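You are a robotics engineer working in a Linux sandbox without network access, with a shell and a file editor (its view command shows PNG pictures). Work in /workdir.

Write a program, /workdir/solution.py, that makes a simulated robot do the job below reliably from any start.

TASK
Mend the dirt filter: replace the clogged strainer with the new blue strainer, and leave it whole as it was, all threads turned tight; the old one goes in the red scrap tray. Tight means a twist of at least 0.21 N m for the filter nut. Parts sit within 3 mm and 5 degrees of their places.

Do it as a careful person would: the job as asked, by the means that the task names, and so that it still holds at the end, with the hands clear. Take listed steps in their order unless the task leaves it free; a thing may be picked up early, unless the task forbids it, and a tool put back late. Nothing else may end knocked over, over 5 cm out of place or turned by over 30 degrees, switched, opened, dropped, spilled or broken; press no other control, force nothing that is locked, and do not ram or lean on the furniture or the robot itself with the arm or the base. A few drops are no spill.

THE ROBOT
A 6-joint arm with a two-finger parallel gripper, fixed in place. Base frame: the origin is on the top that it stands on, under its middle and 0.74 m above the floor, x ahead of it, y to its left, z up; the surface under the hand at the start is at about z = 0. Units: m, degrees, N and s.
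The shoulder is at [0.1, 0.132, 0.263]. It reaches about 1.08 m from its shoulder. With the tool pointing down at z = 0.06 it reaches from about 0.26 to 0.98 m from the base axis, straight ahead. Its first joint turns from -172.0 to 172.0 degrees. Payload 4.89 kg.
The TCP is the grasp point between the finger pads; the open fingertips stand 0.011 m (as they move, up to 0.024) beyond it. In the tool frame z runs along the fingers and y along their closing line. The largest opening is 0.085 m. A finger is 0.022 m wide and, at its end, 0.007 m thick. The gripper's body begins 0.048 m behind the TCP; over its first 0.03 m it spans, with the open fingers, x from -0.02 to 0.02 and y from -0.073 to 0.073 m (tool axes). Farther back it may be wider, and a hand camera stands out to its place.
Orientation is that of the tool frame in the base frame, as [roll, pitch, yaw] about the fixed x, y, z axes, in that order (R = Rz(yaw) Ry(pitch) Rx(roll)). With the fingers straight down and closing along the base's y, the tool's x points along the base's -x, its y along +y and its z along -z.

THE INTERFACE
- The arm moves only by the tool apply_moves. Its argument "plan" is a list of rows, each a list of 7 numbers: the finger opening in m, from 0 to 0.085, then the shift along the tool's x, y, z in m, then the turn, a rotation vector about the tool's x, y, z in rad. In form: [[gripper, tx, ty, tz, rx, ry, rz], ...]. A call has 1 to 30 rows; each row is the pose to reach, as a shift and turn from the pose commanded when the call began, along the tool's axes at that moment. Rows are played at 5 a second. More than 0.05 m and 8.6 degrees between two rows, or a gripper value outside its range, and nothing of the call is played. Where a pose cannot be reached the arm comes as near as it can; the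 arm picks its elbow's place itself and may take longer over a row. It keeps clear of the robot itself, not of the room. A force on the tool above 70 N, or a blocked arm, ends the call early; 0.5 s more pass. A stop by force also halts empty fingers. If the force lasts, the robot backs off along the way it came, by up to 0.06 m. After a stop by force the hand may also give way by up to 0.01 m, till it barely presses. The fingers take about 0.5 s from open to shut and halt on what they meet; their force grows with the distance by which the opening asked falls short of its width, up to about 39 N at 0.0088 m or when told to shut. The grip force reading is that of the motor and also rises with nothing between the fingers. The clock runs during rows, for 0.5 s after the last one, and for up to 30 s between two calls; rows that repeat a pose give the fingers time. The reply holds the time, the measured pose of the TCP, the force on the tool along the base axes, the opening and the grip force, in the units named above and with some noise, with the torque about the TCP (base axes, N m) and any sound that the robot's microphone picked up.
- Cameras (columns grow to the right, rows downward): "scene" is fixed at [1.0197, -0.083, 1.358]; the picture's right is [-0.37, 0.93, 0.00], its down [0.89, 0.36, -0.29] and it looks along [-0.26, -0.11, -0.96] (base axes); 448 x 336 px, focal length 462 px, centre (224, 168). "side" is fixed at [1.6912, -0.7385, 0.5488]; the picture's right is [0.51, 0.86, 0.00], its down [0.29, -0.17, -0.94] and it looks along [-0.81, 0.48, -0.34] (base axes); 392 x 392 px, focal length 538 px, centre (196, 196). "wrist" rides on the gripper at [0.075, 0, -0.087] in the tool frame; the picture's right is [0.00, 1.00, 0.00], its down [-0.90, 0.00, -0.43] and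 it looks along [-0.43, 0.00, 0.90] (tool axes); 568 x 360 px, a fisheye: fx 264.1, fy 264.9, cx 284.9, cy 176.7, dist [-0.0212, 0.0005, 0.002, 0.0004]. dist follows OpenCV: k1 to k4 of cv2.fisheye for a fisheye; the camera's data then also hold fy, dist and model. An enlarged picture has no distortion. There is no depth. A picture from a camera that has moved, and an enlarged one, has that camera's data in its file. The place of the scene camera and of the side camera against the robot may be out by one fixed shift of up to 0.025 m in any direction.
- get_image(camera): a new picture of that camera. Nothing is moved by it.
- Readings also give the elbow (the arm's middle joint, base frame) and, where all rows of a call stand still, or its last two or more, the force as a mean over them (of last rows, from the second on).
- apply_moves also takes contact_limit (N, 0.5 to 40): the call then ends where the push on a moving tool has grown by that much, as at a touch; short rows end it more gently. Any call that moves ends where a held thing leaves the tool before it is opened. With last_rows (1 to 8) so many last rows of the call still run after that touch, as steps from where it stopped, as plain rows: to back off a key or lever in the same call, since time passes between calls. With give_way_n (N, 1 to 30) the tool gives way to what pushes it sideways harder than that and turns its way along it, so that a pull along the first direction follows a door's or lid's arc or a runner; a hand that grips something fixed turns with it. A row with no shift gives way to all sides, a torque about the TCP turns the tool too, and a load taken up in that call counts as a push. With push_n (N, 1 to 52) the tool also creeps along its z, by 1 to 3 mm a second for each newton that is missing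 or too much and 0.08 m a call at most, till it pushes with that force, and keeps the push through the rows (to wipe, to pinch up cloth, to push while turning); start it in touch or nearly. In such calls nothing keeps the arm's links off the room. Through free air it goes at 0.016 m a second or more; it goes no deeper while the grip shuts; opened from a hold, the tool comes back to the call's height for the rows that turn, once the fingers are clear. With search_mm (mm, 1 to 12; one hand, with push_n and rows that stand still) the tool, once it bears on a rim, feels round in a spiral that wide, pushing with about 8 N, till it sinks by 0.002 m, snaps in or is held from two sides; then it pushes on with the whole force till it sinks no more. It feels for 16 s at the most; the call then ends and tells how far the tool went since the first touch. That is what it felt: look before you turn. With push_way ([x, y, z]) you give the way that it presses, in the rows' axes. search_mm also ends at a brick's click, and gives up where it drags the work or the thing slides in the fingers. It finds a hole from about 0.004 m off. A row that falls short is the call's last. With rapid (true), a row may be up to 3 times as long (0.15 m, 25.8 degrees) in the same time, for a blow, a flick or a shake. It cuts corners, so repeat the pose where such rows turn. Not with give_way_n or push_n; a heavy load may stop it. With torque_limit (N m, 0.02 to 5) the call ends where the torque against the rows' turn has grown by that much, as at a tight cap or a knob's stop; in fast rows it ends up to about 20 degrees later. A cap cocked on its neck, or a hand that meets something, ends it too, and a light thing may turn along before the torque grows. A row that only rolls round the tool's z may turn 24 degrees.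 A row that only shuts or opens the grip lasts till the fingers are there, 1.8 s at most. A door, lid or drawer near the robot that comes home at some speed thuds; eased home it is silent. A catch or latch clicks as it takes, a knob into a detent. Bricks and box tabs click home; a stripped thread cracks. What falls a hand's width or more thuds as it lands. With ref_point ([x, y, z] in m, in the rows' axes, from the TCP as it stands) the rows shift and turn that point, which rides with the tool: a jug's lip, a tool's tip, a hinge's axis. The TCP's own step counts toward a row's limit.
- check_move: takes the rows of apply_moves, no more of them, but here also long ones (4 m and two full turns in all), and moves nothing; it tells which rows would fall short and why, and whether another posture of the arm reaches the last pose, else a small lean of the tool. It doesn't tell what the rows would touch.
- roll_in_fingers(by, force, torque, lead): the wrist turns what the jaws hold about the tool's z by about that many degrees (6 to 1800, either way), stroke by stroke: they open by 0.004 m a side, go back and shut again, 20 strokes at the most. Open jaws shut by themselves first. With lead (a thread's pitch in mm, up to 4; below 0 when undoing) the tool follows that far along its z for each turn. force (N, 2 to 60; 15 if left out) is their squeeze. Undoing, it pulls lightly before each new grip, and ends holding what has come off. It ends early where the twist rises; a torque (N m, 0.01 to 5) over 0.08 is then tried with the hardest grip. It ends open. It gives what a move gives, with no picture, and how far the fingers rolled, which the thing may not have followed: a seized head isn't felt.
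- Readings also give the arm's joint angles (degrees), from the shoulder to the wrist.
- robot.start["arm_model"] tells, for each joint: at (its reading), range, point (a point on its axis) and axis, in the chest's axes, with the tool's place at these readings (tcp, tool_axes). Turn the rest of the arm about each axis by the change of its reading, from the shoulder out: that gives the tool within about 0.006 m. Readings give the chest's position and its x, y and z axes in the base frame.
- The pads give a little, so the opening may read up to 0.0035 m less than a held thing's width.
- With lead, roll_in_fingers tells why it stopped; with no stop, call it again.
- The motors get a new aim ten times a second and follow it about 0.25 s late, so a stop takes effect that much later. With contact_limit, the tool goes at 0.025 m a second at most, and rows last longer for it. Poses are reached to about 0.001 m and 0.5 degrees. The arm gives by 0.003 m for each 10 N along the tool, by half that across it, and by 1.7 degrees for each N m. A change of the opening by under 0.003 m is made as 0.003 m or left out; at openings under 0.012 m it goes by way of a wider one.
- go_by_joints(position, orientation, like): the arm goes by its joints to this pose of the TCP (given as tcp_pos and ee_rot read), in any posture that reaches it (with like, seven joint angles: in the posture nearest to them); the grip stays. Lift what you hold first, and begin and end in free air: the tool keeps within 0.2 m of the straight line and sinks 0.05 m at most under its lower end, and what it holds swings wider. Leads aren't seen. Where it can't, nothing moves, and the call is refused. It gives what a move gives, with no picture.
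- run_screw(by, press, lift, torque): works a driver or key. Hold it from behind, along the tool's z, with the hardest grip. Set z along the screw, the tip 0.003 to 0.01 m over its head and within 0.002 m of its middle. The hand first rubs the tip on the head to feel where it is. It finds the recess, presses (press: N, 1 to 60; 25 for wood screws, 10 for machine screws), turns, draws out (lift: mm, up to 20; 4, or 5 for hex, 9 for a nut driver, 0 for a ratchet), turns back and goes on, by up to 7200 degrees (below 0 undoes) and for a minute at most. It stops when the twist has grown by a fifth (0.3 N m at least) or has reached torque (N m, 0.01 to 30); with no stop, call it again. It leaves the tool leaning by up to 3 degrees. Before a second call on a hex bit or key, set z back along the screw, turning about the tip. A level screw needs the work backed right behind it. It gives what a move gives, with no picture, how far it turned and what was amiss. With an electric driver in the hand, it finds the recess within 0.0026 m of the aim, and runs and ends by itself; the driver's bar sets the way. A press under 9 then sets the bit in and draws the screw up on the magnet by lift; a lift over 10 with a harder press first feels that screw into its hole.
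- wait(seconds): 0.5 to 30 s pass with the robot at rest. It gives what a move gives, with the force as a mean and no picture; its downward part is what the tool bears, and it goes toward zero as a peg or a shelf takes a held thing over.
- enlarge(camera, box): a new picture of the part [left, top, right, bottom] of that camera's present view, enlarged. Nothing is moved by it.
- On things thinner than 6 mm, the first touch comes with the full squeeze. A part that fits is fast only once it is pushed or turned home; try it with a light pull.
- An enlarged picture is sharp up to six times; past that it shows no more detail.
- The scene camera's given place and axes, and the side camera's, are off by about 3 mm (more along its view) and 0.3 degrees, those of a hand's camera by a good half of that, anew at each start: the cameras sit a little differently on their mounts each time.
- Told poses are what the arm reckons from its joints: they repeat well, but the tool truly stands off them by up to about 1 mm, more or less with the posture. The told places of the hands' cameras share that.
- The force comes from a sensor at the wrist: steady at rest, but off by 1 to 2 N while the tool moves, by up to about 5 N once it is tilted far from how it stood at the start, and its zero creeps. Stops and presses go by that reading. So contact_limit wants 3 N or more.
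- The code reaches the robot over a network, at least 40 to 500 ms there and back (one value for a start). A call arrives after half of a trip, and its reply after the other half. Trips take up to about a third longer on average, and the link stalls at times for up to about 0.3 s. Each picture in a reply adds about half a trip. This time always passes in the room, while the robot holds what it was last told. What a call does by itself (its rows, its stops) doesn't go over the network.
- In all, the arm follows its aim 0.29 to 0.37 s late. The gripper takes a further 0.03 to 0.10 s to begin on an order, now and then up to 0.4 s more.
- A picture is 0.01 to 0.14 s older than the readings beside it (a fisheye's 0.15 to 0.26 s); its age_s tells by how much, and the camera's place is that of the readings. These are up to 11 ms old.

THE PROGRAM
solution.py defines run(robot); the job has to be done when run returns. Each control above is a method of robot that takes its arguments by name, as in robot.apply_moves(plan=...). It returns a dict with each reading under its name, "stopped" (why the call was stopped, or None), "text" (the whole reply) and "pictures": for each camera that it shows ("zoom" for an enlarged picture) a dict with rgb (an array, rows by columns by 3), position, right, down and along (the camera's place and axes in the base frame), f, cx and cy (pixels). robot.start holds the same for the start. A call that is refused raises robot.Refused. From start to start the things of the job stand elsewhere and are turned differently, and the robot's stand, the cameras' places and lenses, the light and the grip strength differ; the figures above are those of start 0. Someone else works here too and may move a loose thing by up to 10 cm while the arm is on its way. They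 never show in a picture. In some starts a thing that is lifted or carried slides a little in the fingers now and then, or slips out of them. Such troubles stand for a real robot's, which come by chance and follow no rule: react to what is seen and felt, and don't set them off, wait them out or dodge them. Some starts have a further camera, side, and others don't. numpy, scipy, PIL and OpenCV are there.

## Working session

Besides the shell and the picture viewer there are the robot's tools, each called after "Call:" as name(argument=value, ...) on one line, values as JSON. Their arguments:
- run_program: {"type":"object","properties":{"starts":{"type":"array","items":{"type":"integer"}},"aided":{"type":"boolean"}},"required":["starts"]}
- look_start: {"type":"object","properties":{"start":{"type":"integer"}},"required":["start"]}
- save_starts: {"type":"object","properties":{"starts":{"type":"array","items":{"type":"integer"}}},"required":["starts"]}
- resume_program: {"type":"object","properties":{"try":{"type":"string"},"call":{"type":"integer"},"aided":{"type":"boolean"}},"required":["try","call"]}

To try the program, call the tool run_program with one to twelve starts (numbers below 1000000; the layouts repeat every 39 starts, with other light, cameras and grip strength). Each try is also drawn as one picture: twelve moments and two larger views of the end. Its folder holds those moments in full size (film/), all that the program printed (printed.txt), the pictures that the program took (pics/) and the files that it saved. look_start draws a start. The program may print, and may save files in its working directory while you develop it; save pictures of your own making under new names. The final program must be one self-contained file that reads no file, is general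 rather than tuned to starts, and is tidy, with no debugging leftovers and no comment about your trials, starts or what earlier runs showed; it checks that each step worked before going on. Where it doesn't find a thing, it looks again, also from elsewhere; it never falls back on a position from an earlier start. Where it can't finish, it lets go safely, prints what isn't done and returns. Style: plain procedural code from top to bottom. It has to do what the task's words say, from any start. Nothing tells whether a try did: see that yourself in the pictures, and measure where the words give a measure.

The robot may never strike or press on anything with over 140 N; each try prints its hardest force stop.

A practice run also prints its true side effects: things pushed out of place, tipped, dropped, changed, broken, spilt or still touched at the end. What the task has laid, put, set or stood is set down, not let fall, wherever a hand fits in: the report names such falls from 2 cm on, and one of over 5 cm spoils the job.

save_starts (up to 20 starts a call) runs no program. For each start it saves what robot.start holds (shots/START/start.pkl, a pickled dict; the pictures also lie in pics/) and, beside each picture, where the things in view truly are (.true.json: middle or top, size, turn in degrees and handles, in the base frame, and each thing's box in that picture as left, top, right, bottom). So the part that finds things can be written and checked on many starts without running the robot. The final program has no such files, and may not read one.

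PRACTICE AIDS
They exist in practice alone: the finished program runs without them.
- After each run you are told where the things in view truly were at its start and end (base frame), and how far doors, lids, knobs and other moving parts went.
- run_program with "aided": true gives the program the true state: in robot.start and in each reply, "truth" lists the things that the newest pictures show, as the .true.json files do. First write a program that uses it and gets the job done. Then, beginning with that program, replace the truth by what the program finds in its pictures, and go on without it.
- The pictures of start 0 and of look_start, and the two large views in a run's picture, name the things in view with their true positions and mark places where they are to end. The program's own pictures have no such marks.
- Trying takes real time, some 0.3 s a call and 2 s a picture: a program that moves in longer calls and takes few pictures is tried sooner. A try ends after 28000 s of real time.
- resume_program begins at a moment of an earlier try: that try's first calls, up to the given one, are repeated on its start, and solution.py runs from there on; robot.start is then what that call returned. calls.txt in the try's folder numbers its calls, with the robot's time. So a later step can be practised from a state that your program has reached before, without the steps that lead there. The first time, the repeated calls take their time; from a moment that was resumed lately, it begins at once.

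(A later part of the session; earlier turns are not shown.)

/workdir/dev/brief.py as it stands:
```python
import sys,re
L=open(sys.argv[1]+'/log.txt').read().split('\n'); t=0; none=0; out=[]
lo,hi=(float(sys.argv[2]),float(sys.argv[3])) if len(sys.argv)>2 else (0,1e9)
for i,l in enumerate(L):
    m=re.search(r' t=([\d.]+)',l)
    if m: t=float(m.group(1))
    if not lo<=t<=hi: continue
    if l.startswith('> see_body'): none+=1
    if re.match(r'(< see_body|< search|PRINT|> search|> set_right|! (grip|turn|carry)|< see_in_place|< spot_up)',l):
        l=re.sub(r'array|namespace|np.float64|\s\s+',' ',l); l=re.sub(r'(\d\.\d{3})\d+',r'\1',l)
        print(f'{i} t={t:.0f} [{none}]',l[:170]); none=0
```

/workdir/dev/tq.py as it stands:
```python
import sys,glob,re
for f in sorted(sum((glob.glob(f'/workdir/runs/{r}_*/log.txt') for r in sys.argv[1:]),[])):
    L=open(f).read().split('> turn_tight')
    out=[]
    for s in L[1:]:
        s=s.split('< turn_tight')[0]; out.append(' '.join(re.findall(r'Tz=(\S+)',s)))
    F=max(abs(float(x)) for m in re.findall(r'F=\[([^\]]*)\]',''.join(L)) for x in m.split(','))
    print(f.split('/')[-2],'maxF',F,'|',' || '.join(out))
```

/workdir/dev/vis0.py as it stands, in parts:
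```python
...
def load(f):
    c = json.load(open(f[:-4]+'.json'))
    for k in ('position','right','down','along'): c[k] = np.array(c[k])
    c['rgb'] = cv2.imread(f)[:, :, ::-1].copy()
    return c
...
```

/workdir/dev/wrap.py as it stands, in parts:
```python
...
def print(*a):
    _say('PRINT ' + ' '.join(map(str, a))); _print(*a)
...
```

```bash
cd /workdir; mkdir -p dev/bak6 && cp dev/p*.py dev/bak6/; grep -n -A28 '> put_in_scrap' runs/035_start102/log.txt | cut -c1-200; grep -n 'find_scrap' runs/035_start102/log.txt; python3 dev/brief.py runs/035_start45 | grep -v see_in_place | cut -c1-160; python3 dev/tq.py 035; ls runs/035_start102/pics | head -80
```

```text
229:> put_in_scrap ['clogged strainer']
230-> carry [array([ 0.8566, -0.3452,  0.2   ])]
231-  #156 t=210.6 n=4 p=[0.5872, -0.1057, 0.1925] r=[180.0, 0.1, 169.4] j7=-15.2 F=[-0.1, -0.1, -1.0] Tz=0.0 g=0.0356 ff=21.2 
232-  #157 t=213.7 n=12 p=[0.8573, -0.3446, 0.1909] r=[179.9, 0.1, 169.4] j7=-21.7 F=[-0.7, 0.1, -0.5] Tz=0.0 g=0.0356 ff=21.0 
233-  #159 get_image {'camera': 'wrist'} [('clogged strainer', [0.858, -0.345, 0.166], 0)]
234-> set_down [array([ 0.855 , -0.3431,  0.004 ])]
235-> check_grasp []
236-  #161 enlarge {'camera': 'wrist', 'box': [212, 160, 357, 305]} 
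237-    ring (array([ 0.858 , -0.3448,  0.1889]), array([0.1, 0. ]), 0.91)
238-< check_grasp True {'top': array([-0.0008, -0.0001,  0.0025]), 'axis': array([-0.0012,  0.0008, -1.    ])}
239-  #162 t=217.8 n=5 p=[0.8542, -0.3424, 0.0622] r=[180.0, 0.2, 169.4] j7=-21.6 F=[-0.1, 0.3, -0.5] Tz=0.0 g=0.0356 ff=21.1 
240-  #163 t=219.4 n=5 p=[0.8544, -0.3423, 0.0524] r=[179.9, 0.1, 169.4] j7=-21.6 F=[-0.1, -0.1, 0.7] Tz=0.04 g=0.0356 ff=20.8 ["stopped in row 5: the force on the tool changed by as much as was asked
241-  #164 t=220.5 n=1 p=[0.8544, -0.3423, 0.0523] r=[179.9, 0.1, 169.4] j7=-21.6 F=[-0.21, -0.07, 0.23] Tz=0.02 g=0.0516 ff=0.1 
242-> is_scrapped ['clogged strainer']
243-> locate ['clogged strainer']
244-> see_in_place ['clogged strainer']
245-  #165 check every row is in reach
246-  #166 t=221.7 n=2 p=[0.8551, -0.3425, 0.1046] r=[-179.7, -0.2, 169.8] j7=-21.9 F=[-0.2, 0.3, -0.2] Tz=-0.01 g=0.0597 ff=0.0 
247-  #168 enlarge {'camera': 'wrist', 'box': [225, 121, 344, 240]} [('clogged strainer', [0.855, -0.342, 0.027], 0)]
248-    ring (array([ 0.855 , -0.3426,  0.0503]), array([ 0., -0.]), 0.99)
249-< see_in_place [ 0.855  -0.3426  0.0043] 
250-< locate [ 0.855  -0.3426  0.0043] 
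251-  #169 t=224.4 n=4 p=[0.8559, -0.3423, 0.2103] r=[-179.7, -0.2, 169.8] j7=-21.9 F=[-0.4, 0.1, -0.7] Tz=-0.01 g=0.0597 ff=0.2 
252-  #171 get_image {'camera': 'wrist'} 
253-< is_scrapped True 
254-> locate ['blue strainer']
255-> search ['blue strainer']
256-> hint ['blue strainer']
257-< hint [0.3098 0.0205 0.045 ] 
210:> find_scrap_tray []
216:< find_scrap_tray [ 0.8566 -0.3452  0.004 ] 
8 t=6 [0] < spot_upright [0.605 0.000 0.127 ] 
85 t=145 [0] PRINT the nut slipped out of the fingers; trying again
94 t=149 [0] > search ['nut']
116 t=181 [1] < see_body  (middle= ([0.755 , 0.058, 0.011]), axis= ([-0.021, -0.646, 0.762]), quality=0.950) 
117 t=181 [0] < search  (middle= ([0.755 , 0.058, 0.011]), axis= ([-0.021, -0.646, 0.762]), quality=0.950) 
120 t=181 [0] > set_right ['nut']
155 t=227 [0] > search ['nut']
177 t=259 [1] < see_body  (middle= ([0.752, 0.043, 0.009]), axis= ([-0.223, -0.352, -0.908]), quality=0.944) 
178 t=259 [0] < search  (middle= ([0.752, 0.043, 0.009]), axis= ([-0.223, -0.352, -0.908]), quality=0.944) 
185 t=268 [0] > search ['nut']
207 t=300 [1] < see_body  (middle= ([0.752, 0.043, 0.009]), axis= ([-0.259, -0.324, -0.909]), quality=0.944) 
208 t=300 [0] < search  (middle= ([0.752, 0.043, 0.009]), axis= ([-0.259, -0.324, -0.909]), quality=0.944) 
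209 t=300 [0] > set_right ['nut']
251 t=356 [0] > search ['nut']
273 t=387 [1] < see_body  (middle= ([0.664, 0.151 , 0.015]), axis= ([-0.956, -0.261, -0.132]), quality=0.917) 
274 t=387 [0] < search  (middle= ([0.664, 0.151 , 0.015]), axis= ([-0.956, -0.261, -0.132]), quality=0.917) 
277 t=387 [0] > set_right ['nut']
485 t=578 [0] > search ['blue strainer']
494 t=586 [0] < spot_upright [0.376 0.042 0.004] 
495 t=586 [0] < search  (middle= ([0.376, 0.042, 0.027]), axis= ([0., 0., 1.])) 
716 t=859 [0] PRINT Done: the blue strainer is in, the nut is tight and the clogged strainer is in the scrap tray.
035_start100 maxF 9.3 | 0.01 0.18 0.2 0.13 0.07 0.04 -0.04 0.23 0.29 0.37 0.43 0.01
035_start101 maxF 8.9 | -0.07 0.17 0.24 0.31 0.33 0.46 0.01
035_start102 maxF 9.1 | 0.0 0.11 0.23 0.27 0.35 0.42 0.02
035_start103 maxF 8.4 | -0.02 0.05 -0.06 0.1 0.13 0.15 0.19 0.27 0.34 0.42 0.41 -0.01
035_start105 maxF 8.1 | 0.0 -0.06 0.2 0.23 0.28 0.35 0.43 0.01
035_start106 maxF 8.8 | 0.08 0.36 0.43 0.0
035_start107 maxF 6.4 | 0.02 0.0 0.06 0.27 0.45 0.49 0.01
035_start45 maxF 8.1 | -0.01 -0.02 0.04 0.05 0.07 0.09 0.13 0.18 0.2 0.24 0.28 0.37 0.5 0.0
035_start47 maxF 8.6 | -0.01 0.19 0.24 0.29 0.4 0.39 0.0
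035_start61 maxF 8.9 | -0.03 0.0 -0.01 -0.07 0.09 0.1 0.16 0.21 0.22 0.34 0.38 -0.02
035_start98 maxF 8.6 | -0.02 -0.05 -0.1 0.06 0.05 0.11 0.12 0.15 0.24 0.29 0.37 0.41 -0.02
035_start99 maxF 8.4 | 0.01 0.04 0.37 0.4 0.47 0.01
000_scene.json
000_scene.png
000_side.json
000_side.png
000_wrist.json
000_wrist.png
004_wrist.json
004_wrist.png
006_zoom.json
006_zoom.png
011_zoom.json
011_zoom.png
014_zoom.json
014_zoom.png
018_zoom.json
018_zoom.png
021_zoom.json
021_zoom.png
025_zoom.json
025_zoom.png
031_wrist.json
031_wrist.png
035_wrist.json
035_wrist.png
038_wrist.json
038_wrist.png
043_wrist.json
043_wrist.png
048_zoom.json
048_zoom.png
088_zoom.json
088_zoom.png
096_zoom.json
096_zoom.png
100_wrist.json
100_wrist.png
105_zoom.json
105_zoom.png
113_zoom.json
113_zoom.png
121_zoom.json
121_zoom.png
125_wrist.json
125_wrist.png
130_zoom.json
130_zoom.png
138_zoom.json
138_zoom.png
146_zoom.json
146_zoom.png
150_wrist.json
150_wrist.png
155_zoom.json
155_zoom.png
162_zoom.json
162_zoom.png
170_zoom.json
170_zoom.png
175_wrist.json
175_wrist.png
179_zoom.json
179_zoom.png
187_wrist.json
187_wrist.png
189_zoom.json
189_zoom.png
197_zoom.json
197_zoom.png
200_wrist.json
200_wrist.png
204_wrist.json
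204_wrist.png
206_zoom.json
206_zoom.png
221_zoom.json
221_zoom.png
229_zoom.json
229_zoom.png
236_zoom.json
236_zoom.png
```

```bash
cd /workdir && tail -42 runs/035_start102/log.txt | cut -c1-220; grep -n "clogged strainer', \[" runs/035_start102/log.txt | cut -c1-250; python3 - <<'E'
import pickle
R=pickle.load(open('runs/035_start102/replies.pkl','rb'))
seen={}
for k,r in R:
    if isinstance(r,dict):
        for t in r.get('truth',[]):
            if 'scrap' in t['name']: seen[t['name']]=t
print(seen)
E
```

```text
  #311 t=442.2 n=1 p=[0.5882, -0.1067, 0.1487] r=[180.0, 0.0, -102.3] j7=-103.5 F=[-0.1, -0.6, -0.6] Tz=0.42 g=0.0297 ff=42.6 
  #312 t=443.5 n=2 p=[0.5882, -0.1067, 0.1486] r=[-180.0, 0.0, -102.9] j7=-102.9 F=[-0.31, -0.09, -0.49] Tz=0.02 g=0.0435 ff=0.0 
< turn_tight True 
  #313 t=444.4 n=1 p=[0.5877, -0.1067, 0.1753] r=[-180.0, 0.0, -102.9] j7=-102.9 F=[-0.4, 0.1, -0.6] Tz=-0.01 g=0.0435 ff=0.1 
> is_seated ['nut']
  #314 t=445.5 n=1 p=[0.5877, -0.1067, 0.1753] r=[-180.0, 0.0, -102.9] j7=-102.9 F=[-0.3, -0.1, -0.6] Tz=-0.01 g=0.0516 ff=0.0 
  #316 enlarge {'camera': 'wrist', 'box': [231, 145, 337, 251]} [('seal collar', [0.589, -0.106, 0.118], 0), ('filter nut', [0.588, -0.106, 0.131], 0)]
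    ring (array([ 0.5882, -0.1067,  0.14  ]), array([0., 0.]), 0.98)
< is_seated True 
> is_scrapped ['clogged strainer']
> locate ['clogged strainer']
> see_in_place ['clogged strainer']
  #317 check every row is in reach
  #318 t=447.7 n=1 p=[0.5875, -0.1068, 0.1898] r=[-180.0, 0.0, -102.9] j7=-102.9 F=[-0.5, 0.0, -0.8] Tz=0.0 g=0.0516 ff=0.1 
  #319 t=449.2 n=4 p=[0.5879, -0.1065, 0.1897] r=[-180.0, -0.1, -179.4] j7=-26.4 F=[-0.1, 0.4, -0.8] Tz=0.01 g=0.0516 ff=0.0 
  #320 t=451.9 n=9 p=[0.8542, -0.3433, 0.1901] r=[-179.9, -0.1, 169.5] j7=-21.7 F=[-0.4, 0.6, -0.3] Tz=0.0 g=0.0597 ff=0.1 
  #321 t=453.2 n=3 p=[0.8551, -0.3426, 0.1056] r=[-179.9, 0.0, 169.5] j7=-21.7 F=[-0.5, 0.3, -0.4] Tz=0.01 g=0.0597 ff=0.1 
  #323 enlarge {'camera': 'wrist', 'box': [226, 121, 344, 239]} [('clogged strainer', [0.875, -0.38, 0.027], 0)]
    ring None
> search ['clogged strainer']
  #324 t=456.6 n=7 p=[0.8234, -0.3293, 0.3603] r=[-179.8, 0.1, 169.5] j7=-22.1 F=[-0.1, 0.1, -0.8] Tz=-0.02 g=0.0597 ff=0.0 
  #325 t=457.8 n=2 p=[0.8241, -0.3297, 0.3599] r=[179.9, 0.2, 158.0] j7=-10.6 F=[-0.4, 0.3, -0.9] Tz=0.02 g=0.0853 ff=0.0 
  #327 get_image {'camera': 'wrist'} 
> spot_upright ['clogged strainer', array([ 0.855 , -0.3426,  0.    ])]
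  #329 enlarge {'camera': 'wrist', 'box': [236, 117, 296, 177]} 
    ring (array([ 0.8745, -0.3802,  0.0513]), array([-0.,  0.]), 1.0)
< spot_upright [ 0.8745 -0.3802  0.0053] 
< search namespace(middle=array([ 0.8745, -0.3802,  0.0283]), axis=array([0., 0., 1.])) 
> see_in_place ['clogged strainer']
  #330 check every row is in reach
  #331 t=461.5 n=2 p=[0.8138, -0.3524, 0.3596] r=[179.8, 0.2, 169.5] j7=-23.9 F=[0.1, 0.1, -0.8] Tz=0.02 g=0.0591 ff=0.0 
  #332 t=463.6 n=7 p=[0.874, -0.3803, 0.1045] r=[179.9, 0.1, 169.4] j7=-23.1 F=[-0.8, 0.4, -0.4] Tz=0.04 g=0.0591 ff=0.1 
  #334 enlarge {'camera': 'wrist', 'box': [227, 120, 343, 236]} 
    ring (array([ 0.8748, -0.3799,  0.0507]), array([-0.,  0.]), 0.99)
< see_in_place [ 0.8748 -0.3799  0.0047] 
< locate [ 0.8748 -0.3799  0.0047] 
  #335 t=466.5 n=4 p=[0.8743, -0.38, 0.2107] r=[179.9, 0.3, 169.4] j7=-23.1 F=[-0.4, -0.1, -0.9] Tz=-0.01 g=0.0591 ff=0.2 
  #337 get_image {'camera': 'wrist'} 
< is_scrapped True 
  #338 t=469.4 n=5 p=[0.8139, -0.3527, 0.3607] r=[179.9, 0.3, 169.4] j7=-23.8 F=[-0.1, -0.1, -0.4] Tz=0.01 g=0.0591 ff=0.1 
  #339 t=471.9 n=9 p=[0.5877, -0.1068, 0.36] r=[-180.0, -0.1, 169.9] j7=-15.7 F=[-0.3, -0.8, -0.3] Tz=0.0 g=0.0853 ff=0.0 
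PRINT Done: the blue strainer is in, the nut is tight and the clogged strainer is in the scrap tray.
180:  #130 enlarge {'camera': 'wrist', 'box': [236, 123, 333, 220]} [('clogged strainer', [0.588, -0.106, 0.069], 0)]
233:  #159 get_image {'camera': 'wrist'} [('clogged strainer', [0.858, -0.345, 0.166], 0)]
247:  #168 enlarge {'camera': 'wrist', 'box': [225, 121, 344, 240]} [('clogged strainer', [0.855, -0.342, 0.027], 0)]
480:  #323 enlarge {'camera': 'wrist', 'box': [226, 121, 344, 239]} [('clogged strainer', [0.875, -0.38, 0.027], 0)]
{'scrap': {'name': 'scrap', 'top': [0.857, -0.344, 0.004], 'size': [0.134, 0.114], 'yaw': 140.0}, 'red scrap tray': {'name': 'red scrap tray', 'centre': [0.857, -0.344, 0.015], 'size': [0.14, 0.12, 0.03], 'yaw': 140.0, 'tilt': 0, 'foot_top_z': [0.0, 0.03]}}
```

View /workdir/runs/035_start102/film.png

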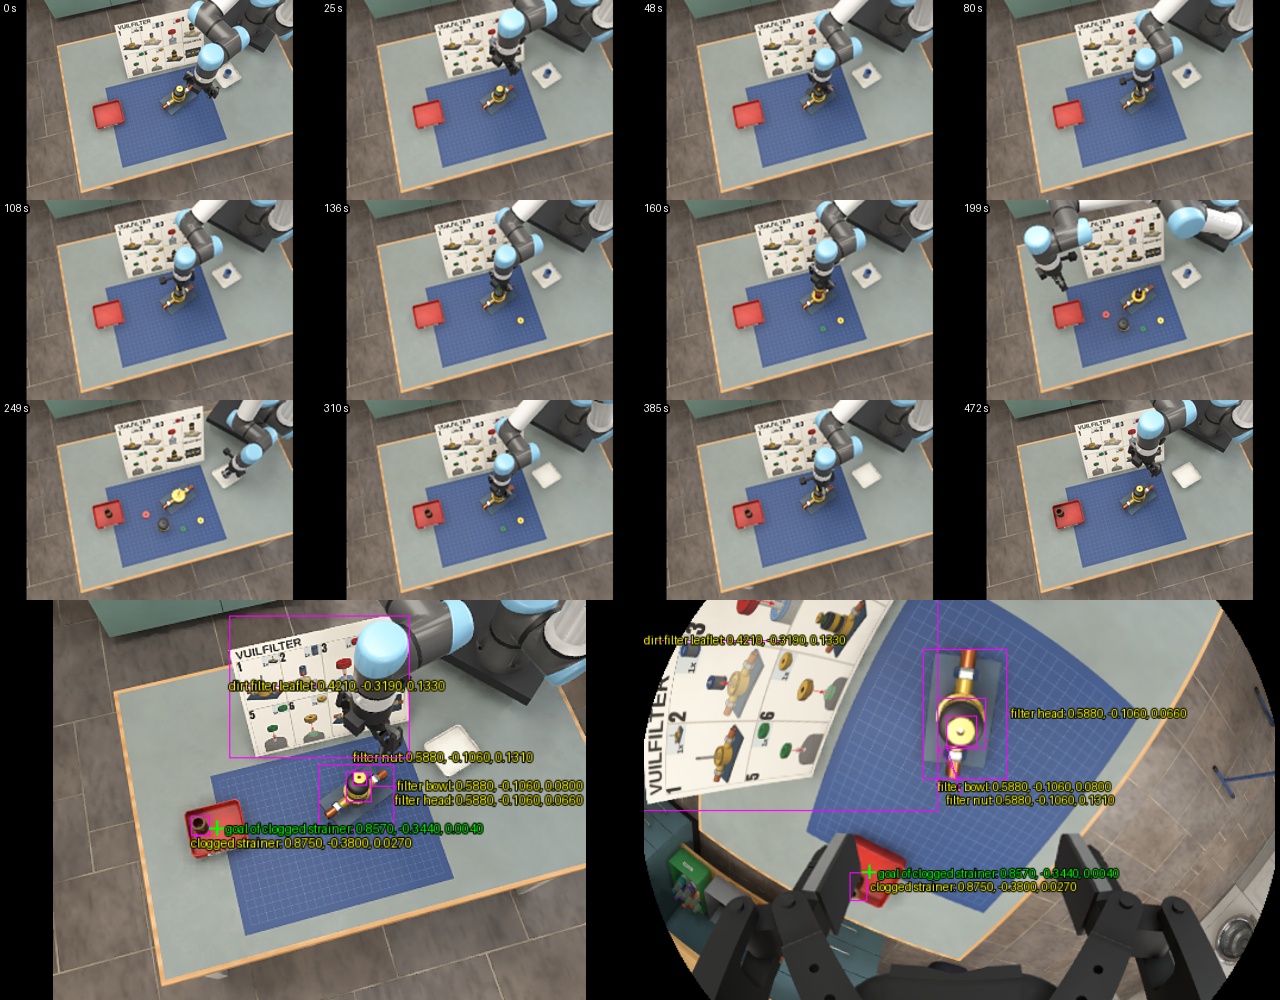

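Call:
run_program(starts=[137,138,139,140,141,142,143,144,145,146,171,172], aided=true)

```text
start 137: the program ran to its end; ended at 556 s after 374 calls; force stops 0; side effects: none; picture: runs/036_start137/film.png
truly, at the start (base frame, m): filter head middle [0.272, -0.493, 0.066], turned 135.0 degrees; blue strainer middle [0.06, -0.379, 0.027], turned 138.0 degrees; filter bowl middle [0.272, -0.493, 0.08], turned 135.0 degrees; seal collar middle [0.272, -0.493, 0.118], turned 135.0 degrees; filter nut middle [0.272, -0.493, 0.131], turned 135.0 degrees; scrap top [0.559, -0.716, 0.004], turned 142.0 degrees
truly, at the end (base frame, m): filter head middle [0.273, -0.493, 0.066], turned 135.0 degrees; blue strainer middle [0.273, -0.493, 0.069], turned 138.0 degrees; filter bowl middle [0.273, -0.493, 0.08], turned 135.0 degrees; seal collar middle [0.273, -0.493, 0.118], turned 142.0 degrees; filter nut middle [0.273, -0.493, 0.131], turned 178.0 degrees; clogged strainer middle [0.557, -0.717, 0.027], turned 136.0 degrees; scrap top [0.559, -0.716, 0.004], turned 142.0 degrees; dirt filter leaflet middle [0.002, -0.607, 0.133], turned 139.0 degrees; spares tray middle [0.06, -0.379, 0.007], turned 138.0 degrees
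the fingers did not close on the nut; trying again
Done: the blue strainer is in, the nut is tight and the clogged strainer is in the scrap tray.

start 138: the program ran to its end; ended at 479 s after 312 calls; force stops 0; side effects: none; picture: runs/036_start138/film.png
truly, at the start (base frame, m): filter head middle [0.673, -0.075, 0.066], turned 121.0 degrees; blue strainer middle [0.42, 0.021, 0.027], turned 164.0 degrees; filter bowl middle [0.673, -0.075, 0.08], turned 121.0 degrees; seal collar middle [0.673, -0.075, 0.118], turned 121.0 degrees; filter nut middle [0.673, -0.075, 0.131], turned 121.0 degrees; scrap top [0.896, -0.377, 0.004], turned 135.0 degrees; spares tray middle [0.42, 0.021, 0.007], turned 164.0 degrees
truly, at the end (base frame, m): filter head middle [0.673, -0.075, 0.066], turned 121.0 degrees; blue strainer middle [0.673, -0.075, 0.069], turned 163.0 degrees; filter bowl middle [0.673, -0.075, 0.08], turned 122.0 degrees; seal collar middle [0.673, -0.075, 0.118], turned 121.0 degrees; filter nut middle [0.673, -0.075, 0.131], turned 150.0 degrees; clogged strainer middle [0.889, -0.374, 0.027], turned 121.0 degrees; scrap top [0.896, -0.378, 0.004], turned 135.0 degrees; spares tray middle [0.42, 0.022, 0.007], turned 164.0 degrees
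Done: the blue strainer is in, the nut is tight and the clogged strainer is in the scrap tray.

start 139: the program ran to its end; ended at 506 s after 353 calls; force stops 0; side effects: none; picture: runs/036_start139/film.png
truly, at the start (base frame, m): filter head middle [0.593, -0.083, 0.066], turned 145.0 degrees; blue strainer middle [0.382, 0.034, 0.027], turned 102.0 degrees; filter bowl middle [0.593, -0.083, 0.08], turned 145.0 degrees; seal collar middle [0.593, -0.083, 0.118], turned 145.0 degrees; filter nut middle [0.593, -0.083, 0.131], turned 145.0 degrees; scrap top [0.817, -0.399, 0.004], turned 130.0 degrees; dirt filter leaflet middle [0.295, -0.263, 0.133], turned 132.0 degrees; spares tray middle [0.382, 0.034, 0.007], turned 102.0 degrees
truly, at the end (base frame, m): filter head middle [0.593, -0.083, 0.066], turned 145.0 degrees; blue strainer middle [0.593, -0.083, 0.069], turned 100.0 degrees; filter bowl middle [0.592, -0.082, 0.08], turned 145.0 degrees; seal collar middle [0.593, -0.082, 0.118], turned 149.0 degrees; filter nut middle [0.593, -0.083, 0.131], turned -171.0 degrees; clogged strainer middle [0.815, -0.397, 0.027], turned 147.0 degrees; scrap top [0.817, -0.399, 0.004], turned 130.0 degrees; spares tray middle [0.382, 0.033, 0.007], turned 102.0 degrees; dirt filter leaflet middle [0.295, -0.263, 0.133], turned 132.0 degrees
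the fingers did not close on the nut; trying again
Done: the blue strainer is in, the nut is tight and the clogged strainer is in the scrap tray.

start 140: the program ran to its end; ended at 698 s after 462 calls; force stops 0; side effects: none; picture: runs/036_start140/film.png
truly, at the start (base frame, m): filter head middle [0.504, -0.027, 0.066], turned 136.0 degrees; blue strainer middle [0.332, 0.067, 0.027], turned 148.0 degrees; filter bowl middle [0.504, -0.027, 0.08], turned 136.0 degrees; seal collar middle [0.504, -0.027, 0.118], turned 136.0 degrees; filter nut middle [0.504, -0.027, 0.131], turned 136.0 degrees; scrap top [0.842, -0.275, 0.004], turned 142.0 degrees; dirt filter leaflet middle [0.385, -0.278, 0.133], turned 137.0 degrees; spares tray middle [0.332, 0.067, 0.007], turned 148.0 degrees
truly, at the end (base frame, m): filter head middle [0.504, -0.027, 0.066], turned 136.0 degrees; blue strainer middle [0.505, -0.027, 0.069], turned -31.0 degrees; filter bowl middle [0.505, -0.027, 0.08], turned 135.0 degrees; seal collar middle [0.504, -0.027, 0.118], turned 135.0 degrees; filter nut middle [0.504, -0.027, 0.131], turned -164.0 degrees; clogged strainer middle [0.84, -0.275, 0.027], turned 135.0 degrees; scrap top [0.842, -0.275, 0.004], turned 142.0 degrees; dirt filter leaflet middle [0.385, -0.278, 0.133], turned 137.0 degrees; spares tray middle [0.331, 0.068, 0.007], turned 146.0 degrees
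the blue strainer slipped out of the fingers; trying again
the ring magnet slipped out of the fingers; trying again
the fingers did not close on the seal collar; trying again
the nut slipped out of the fingers; trying again
Done: the blue strainer is in, the nut is tight and the clogged strainer is in the scrap tray.

start 141: the program ran to its end; ended at 538 s after 335 calls; force stops 0; side effects: none; picture: runs/036_start141/film.png
truly, at the start (base frame, m): filter head middle [0.588, -0.106, 0.066], turned 162.0 degrees; blue strainer middle [0.337, 0.033, 0.027], turned 156.0 degrees; filter bowl middle [0.588, -0.106, 0.08], turned 162.0 degrees; seal collar middle [0.588, -0.106, 0.118], turned 162.0 degrees; filter nut middle [0.588, -0.106, 0.131], turned 162.0 degrees; scrap top [0.857, -0.344, 0.004], turned 140.0 degrees; dirt filter leaflet middle [0.421, -0.319, 0.133], turned 139.0 degrees; spares tray middle [0.337, 0.033, 0.007], turned 156.0 degrees
truly, at the end (base frame, m): filter head middle [0.588, -0.106, 0.066], turned 162.0 degrees; blue strainer middle [0.589, -0.106, 0.069], turned 156.0 degrees; filter bowl middle [0.588, -0.106, 0.08], turned 162.0 degrees; seal collar middle [0.588, -0.107, 0.118], turned 161.0 degrees; filter nut middle [0.588, -0.106, 0.131], turned -171.0 degrees; clogged strainer middle [0.855, -0.342, 0.027], turned 161.0 degrees; scrap top [0.857, -0.344, 0.004], turned 140.0 degrees; dirt filter leaflet middle [0.421, -0.319, 0.133], turned 139.0 degrees
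Done: the blue strainer is in, the nut is tight and the clogged strainer is in the scrap tray.

start 142: the program ran to its end; ended at 579 s after 379 calls; force stops 0; side effects: none; picture: runs/036_start142/film.png
truly, at the start (base frame, m): filter head middle [0.277, -0.53, 0.066], turned 68.0 degrees; blue strainer middle [0.178, -0.258, 0.027], turned 96.0 degrees; filter bowl middle [0.277, -0.53, 0.08], turned 68.0 degrees; seal collar middle [0.277, -0.53, 0.118], turned 68.0 degrees; filter nut middle [0.277, -0.53, 0.131], turned 68.0 degrees; scrap top [0.248, -0.868, 0.004], turned 90.0 degrees; dirt filter leaflet middle [-0.027, -0.465, 0.133], turned 86.0 degrees
truly, at the end (base frame, m): filter head middle [0.277, -0.53, 0.066], turned 68.0 degrees; blue strainer middle [0.277, -0.53, 0.069], turned 97.0 degrees; filter bowl middle [0.277, -0.529, 0.08], turned 72.0 degrees; seal collar middle [0.278, -0.529, 0.118], turned 68.0 degrees; filter nut middle [0.277, -0.53, 0.131], turned 136.0 degrees; clogged strainer middle [0.249, -0.865, 0.027], turned 69.0 degrees; scrap top [0.248, -0.868, 0.004], turned 90.0 degrees; dirt filter leaflet middle [-0.027, -0.465, 0.133], turned 86.0 degrees
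Done: the blue strainer is in, the nut is tight and the clogged strainer is in the scrap tray.

start 143: the program ran to its end; ended at 500 s after 343 calls; force stops 0; side effects: none; picture: runs/036_start143/film.png
truly, at the start (base frame, m): filter head middle [0.041, 0.53, 0.066], turned -105.0 degrees; blue strainer middle [-0.093, 0.321, 0.027], turned -148.0 degrees; filter bowl middle [0.041, 0.53, 0.08], turned -105.0 degrees; seal collar middle [0.041, 0.53, 0.118], turned -105.0 degrees; filter nut middle [0.041, 0.53, 0.131], turned -105.0 degrees; scrap top [0.291, 0.849, 0.004], turned -130.0 degrees; dirt filter leaflet middle [0.22, 0.307, 0.133], turned -117.0 degrees
truly, at the end (base frame, m): filter head middle [0.041, 0.53, 0.066], turned -105.0 degrees; blue strainer middle [0.041, 0.53, 0.069], turned -149.0 degrees; filter bowl middle [0.041, 0.531, 0.08], turned -107.0 degrees; seal collar middle [0.041, 0.53, 0.118], turned -107.0 degrees; filter nut middle [0.041, 0.53, 0.131], turned -67.0 degrees; clogged strainer middle [0.29, 0.849, 0.027], turned -106.0 degrees; scrap top [0.291, 0.849, 0.004], turned -130.0 degrees; dirt filter leaflet middle [0.22, 0.307, 0.133], turned -117.0 degrees; spares tray middle [-0.093, 0.321, 0.007], turned -148.0 degrees
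Done: the blue strainer is in, the nut is tight and the clogged strainer is in the scrap tray.

start 144: the program ran to its end; ended at 506 s after 323 calls; force stops 0; side effects: none; picture: runs/036_start144/film.png
truly, at the start (base frame, m): filter head middle [0.292, -0.513, 0.066], turned 103.0 degrees; blue strainer middle [0.271, -0.231, 0.027], turned 92.0 degrees; filter bowl middle [0.292, -0.513, 0.08], turned 103.0 degrees; seal collar middle [0.292, -0.513, 0.118], turned 103.0 degrees; filter nut middle [0.292, -0.513, 0.131], turned 103.0 degrees; scrap top [0.275, -0.862, 0.004], turned 86.0 degrees; dirt filter leaflet middle [-0.025, -0.464, 0.133], turned 78.0 degrees
truly, at the end (base frame, m): filter head middle [0.292, -0.513, 0.066], turned 103.0 degrees; blue strainer middle [0.292, -0.513, 0.069], turned 92.0 degrees; filter bowl middle [0.292, -0.513, 0.08], turned 104.0 degrees; filter nut middle [0.292, -0.513, 0.131], turned 135.0 degrees; clogged strainer middle [0.274, -0.858, 0.027], turned 103.0 degrees; scrap top [0.275, -0.862, 0.004], turned 86.0 degrees; dirt filter leaflet middle [-0.025, -0.464, 0.133], turned 78.0 degrees
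Done: the blue strainer is in, the nut is tight and the clogged strainer is in the scrap tray.

start 145: the program ran to its end; ended at 520 s after 321 calls; force stops 0; side effects: none; picture: runs/036_start145/film.png
truly, at the start (base frame, m): filter head middle [0.586, -0.148, 0.066], turned 164.0 degrees; blue strainer middle [0.376, 0.015, 0.027], turned 151.0 degrees; filter bowl middle [0.586, -0.148, 0.08], turned 164.0 degrees; seal collar middle [0.586, -0.148, 0.118], turned 164.0 degrees; filter nut middle [0.586, -0.148, 0.131], turned 164.0 degrees; scrap top [0.85, -0.37, 0.004], turned 137.0 degrees; dirt filter leaflet middle [0.314, -0.239, 0.133], turned 144.0 degrees
truly, at the end (base frame, m): filter head middle [0.586, -0.148, 0.066], turned 164.0 degrees; blue strainer middle [0.586, -0.148, 0.069], turned 151.0 degrees; filter bowl middle [0.586, -0.148, 0.08], turned 164.0 degrees; filter nut middle [0.586, -0.148, 0.131], turned -127.0 degrees; clogged strainer middle [0.849, -0.369, 0.027], turned 164.0 degrees; scrap top [0.851, -0.371, 0.004], turned 137.0 degrees; dirt filter leaflet middle [0.314, -0.239, 0.133], turned 144.0 degrees; spares tray middle [0.376, 0.015, 0.007], turned 151.0 degrees
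Done: the blue strainer is in, the nut is tight and the clogged strainer is in the scrap tray.

start 146: the program ran to its end; ended at 475 s after 322 calls; force stops 0; side effects: none; picture: runs/036_start146/film.png
truly, at the start (base frame, m): filter head middle [0.209, -0.493, 0.066], turned 82.0 degrees; blue strainer middle [0.204, -0.225, 0.027], turned 66.0 degrees; filter bowl middle [0.209, -0.493, 0.08], turned 82.0 degrees; seal collar middle [0.209, -0.493, 0.118], turned 82.0 degrees; filter nut middle [0.209, -0.493, 0.131], turned 82.0 degrees; scrap top [0.231, -0.864, 0.004], turned 88.0 degrees; spares tray middle [0.204, -0.225, 0.007], turned 66.0 degrees
truly, at the end (base frame, m): filter head middle [0.209, -0.493, 0.066], turned 82.0 degrees; blue strainer middle [0.209, -0.494, 0.069], turned 66.0 degrees; filter bowl middle [0.209, -0.493, 0.08], turned 83.0 degrees; seal collar middle [0.208, -0.494, 0.118], turned 89.0 degrees; filter nut middle [0.209, -0.493, 0.131], turned 131.0 degrees; clogged strainer middle [0.231, -0.863, 0.027], turned 83.0 degrees; scrap top [0.231, -0.864, 0.004], turned 88.0 degrees; dirt filter leaflet middle [-0.022, -0.533, 0.133], turned 81.0 degrees; spares tray middle [0.204, -0.225, 0.007], turned 66.0 degrees
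Done: the blue strainer is in, the nut is tight and the clogged strainer is in the scrap tray.

start 171: the program ran to its end; ended at 709 s after 429 calls; force stops 0; side effects: none; picture: runs/036_start171/film.png
truly, at the start (base frame, m): filter head middle [0.23, -0.523, 0.066], turned 116.0 degrees; blue strainer middle [0.019, -0.411, 0.027], turned 137.0 degrees; filter bowl middle [0.23, -0.523, 0.08], turned 116.0 degrees; seal collar middle [0.23, -0.523, 0.118], turned 116.0 degrees; filter nut middle [0.23, -0.523, 0.131], turned 116.0 degrees; scrap top [0.505, -0.769, 0.004], turned 137.0 degrees
truly, at the end (base frame, m): filter head middle [0.23, -0.523, 0.066], turned 116.0 degrees; blue strainer middle [0.23, -0.522, 0.069], turned 137.0 degrees; filter bowl middle [0.23, -0.523, 0.08], turned 149.0 degrees; seal collar middle [0.23, -0.522, 0.118], turned 138.0 degrees; filter nut middle [0.23, -0.523, 0.131], turned 173.0 degrees; clogged strainer middle [0.504, -0.768, 0.027], turned 116.0 degrees; scrap top [0.505, -0.769, 0.004], turned 137.0 degrees; dirt filter leaflet middle [0.062, -0.715, 0.133], turned 143.0 degrees; spares tray middle [0.018, -0.411, 0.007], turned 137.0 degrees
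the bowl slipped out of the fingers; trying again
Done: the blue strainer is in, the nut is tight and the clogged strainer is in the scrap tray.

start 172: the program ran to its end; ended at 493 s after 329 calls; force stops 0; side effects: none; picture: runs/036_start172/film.png
truly, at the start (base frame, m): filter head middle [0.363, -0.474, 0.066], turned 91.0 degrees; blue strainer middle [0.259, -0.233, 0.027], turned 80.0 degrees; filter bowl middle [0.363, -0.474, 0.08], turned 91.0 degrees; seal collar middle [0.363, -0.474, 0.118], turned 91.0 degrees; filter nut middle [0.363, -0.474, 0.131], turned 91.0 degrees; scrap top [0.293, -0.854, 0.004], turned 88.0 degrees; dirt filter leaflet middle [0.001, -0.516, 0.133], turned 100.0 degrees; red scrap tray middle [0.293, -0.854, 0.015], turned 88.0 degrees
truly, at the end (base frame, m): filter head middle [0.363, -0.474, 0.066], turned 91.0 degrees; blue strainer middle [0.363, -0.475, 0.069], turned 82.0 degrees; filter bowl middle [0.364, -0.474, 0.08], turned 91.0 degrees; seal collar middle [0.363, -0.474, 0.118], turned 92.0 degrees; filter nut middle [0.363, -0.474, 0.131], turned 144.0 degrees; clogged strainer middle [0.293, -0.851, 0.027], turned 91.0 degrees; scrap top [0.293, -0.854, 0.004], turned 88.0 degrees; spares tray middle [0.259, -0.234, 0.007], turned 80.0 degrees
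the ring magnet slipped out of the fingers; trying again
Done: the blue strainer is in, the nut is tight and the clogged strainer is in the scrap tray.
```

```bash
cd /workdir; grep -o "('[a-z ]*', \[[^]]*\], 1[0-9][0-9])" runs/03[456]_*/log.txt | awk -F: '{print $1,$2}' | awk '{k=$1 $2 $3; a[k]=$0} END{for(k in a) print a[k]}' | sort; python3 dev/tq.py 036 | awk '{print $1,$3,$(NF-2),$(NF-1)}' | tr '\n' ';'
```

```text
runs/034_start61/log.txt ('filter nut', [0.648, 0.073, 0.008], 180)
runs/035_start45/log.txt ('filter nut', [0.753, 0.042, 0.008], 180)
runs/036_start140/log.txt ('blue strainer', [0.505, -0.027, 0.069], 180)
036_start137 7.1 0.44 0.5;036_start138 7.9 0.39 0.51;036_start139 8.2 0.4 0.53;036_start140 9.3 0.33 0.4;036_start141 8.4 0.44 0.4;036_start142 9.0 0.33 0.42;036_start143 8.3 0.37 0.42;036_start144 8.1 0.4 0.49;036_start145 8.6 0.37 0.45;036_start146 9.2 0.34 0.44;036_start171 7.2 0.41 0.52;036_start172 9.2 0.37 0.45;
```

```bash
cd /workdir && python3 - <<'E'
import pickle,cv2,numpy as np,re
L=open('runs/036_start140/log.txt').read().split('\n')
R=pickle.load(open('runs/036_start140/replies.pkl','rb'))
ims=[]
for i,(k,r) in enumerate(R):
    if k=='enlarge':
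        for t in r.get('truth',[]):
            c=r['pictures']['zoom']
            if t['name']=='blue strainer' and np.linalg.norm(np.array(t['centre'])-c['position'])<0.22:
                im=cv2.imdecode(c['rgb'],1)[...,::-1]; im=cv2.resize(im,(420,420)).copy()
                cv2.putText(im,f"{i} tilt {t['tilt']}",(5,25),0,0.8,(0,255,255),2); ims.append(im)
print(len(ims)); ims=ims[:6]
while len(ims)%3: ims.append(np.zeros_like(ims[0]))
cv2.imwrite('/tmp/m.png',np.vstack([np.hstack(ims[i:i+3]) for i in range(0,len(ims),3)]))
E
```

```text
15
```

View /tmp/m.png

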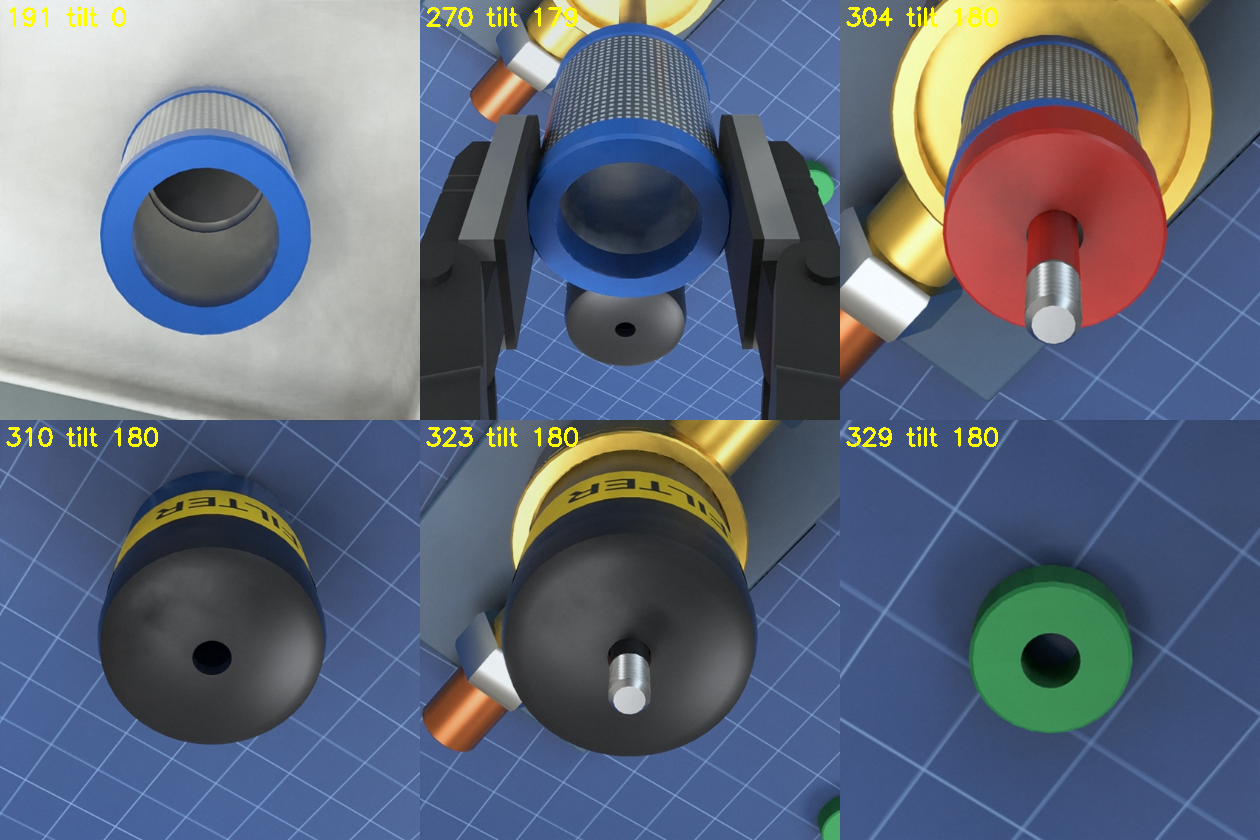

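```bash
cd /workdir && python3 - <<'E'
import pickle,cv2,numpy as np,re
rows=[]
for s in (140,141):
    R=pickle.load(open(f'runs/036_start{s}/replies.pkl','rb'))
    L=open(f'runs/036_start{s}/log.txt').read().split('\n')
    ims=[];name=None
    for l in L:
        m=re.match(r"> (?:see_in_place|is_seated|present_to_stud|search) \['(.*?)'",l)
        if m: name=m.group(1) if 'search' not in l else None
        m=re.match(r"  #(\d+) enlarge",l)
        if m and name=='blue strainer':
            r=R[int(m.group(1))][1]; t=[t['tilt'] for t in r['truth'] if t['name']==name]
            im=cv2.resize(cv2.imdecode(r['pictures']['zoom']['rgb'],1)[...,::-1],(400,400)).copy()
            cv2.putText(im,f"{m.group(1)} tilt {t}",(5,25),0,0.8,(0,255,255),2); ims.append(im)
    rows.append(np.hstack(ims[-3:]))
cv2.imwrite('/tmp/m.png',np.vstack(rows))
E
```

```text
(no output)
```

View /tmp/m.png

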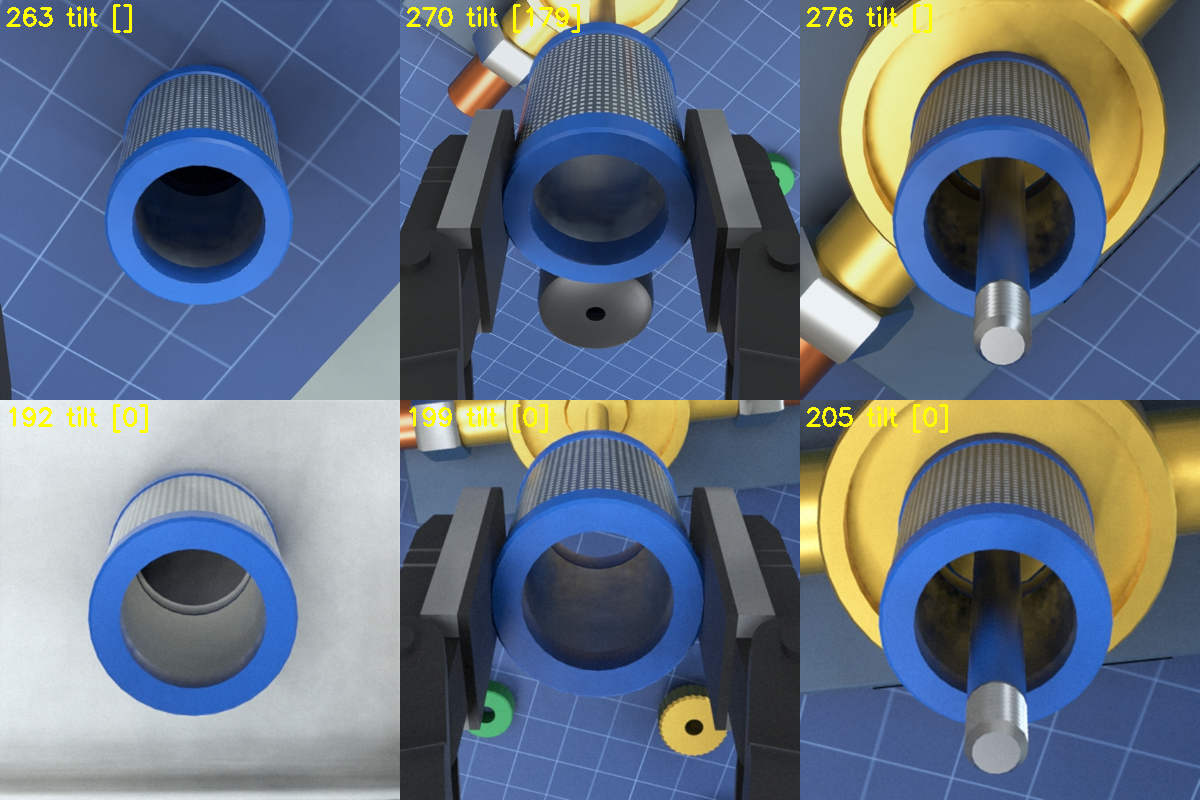

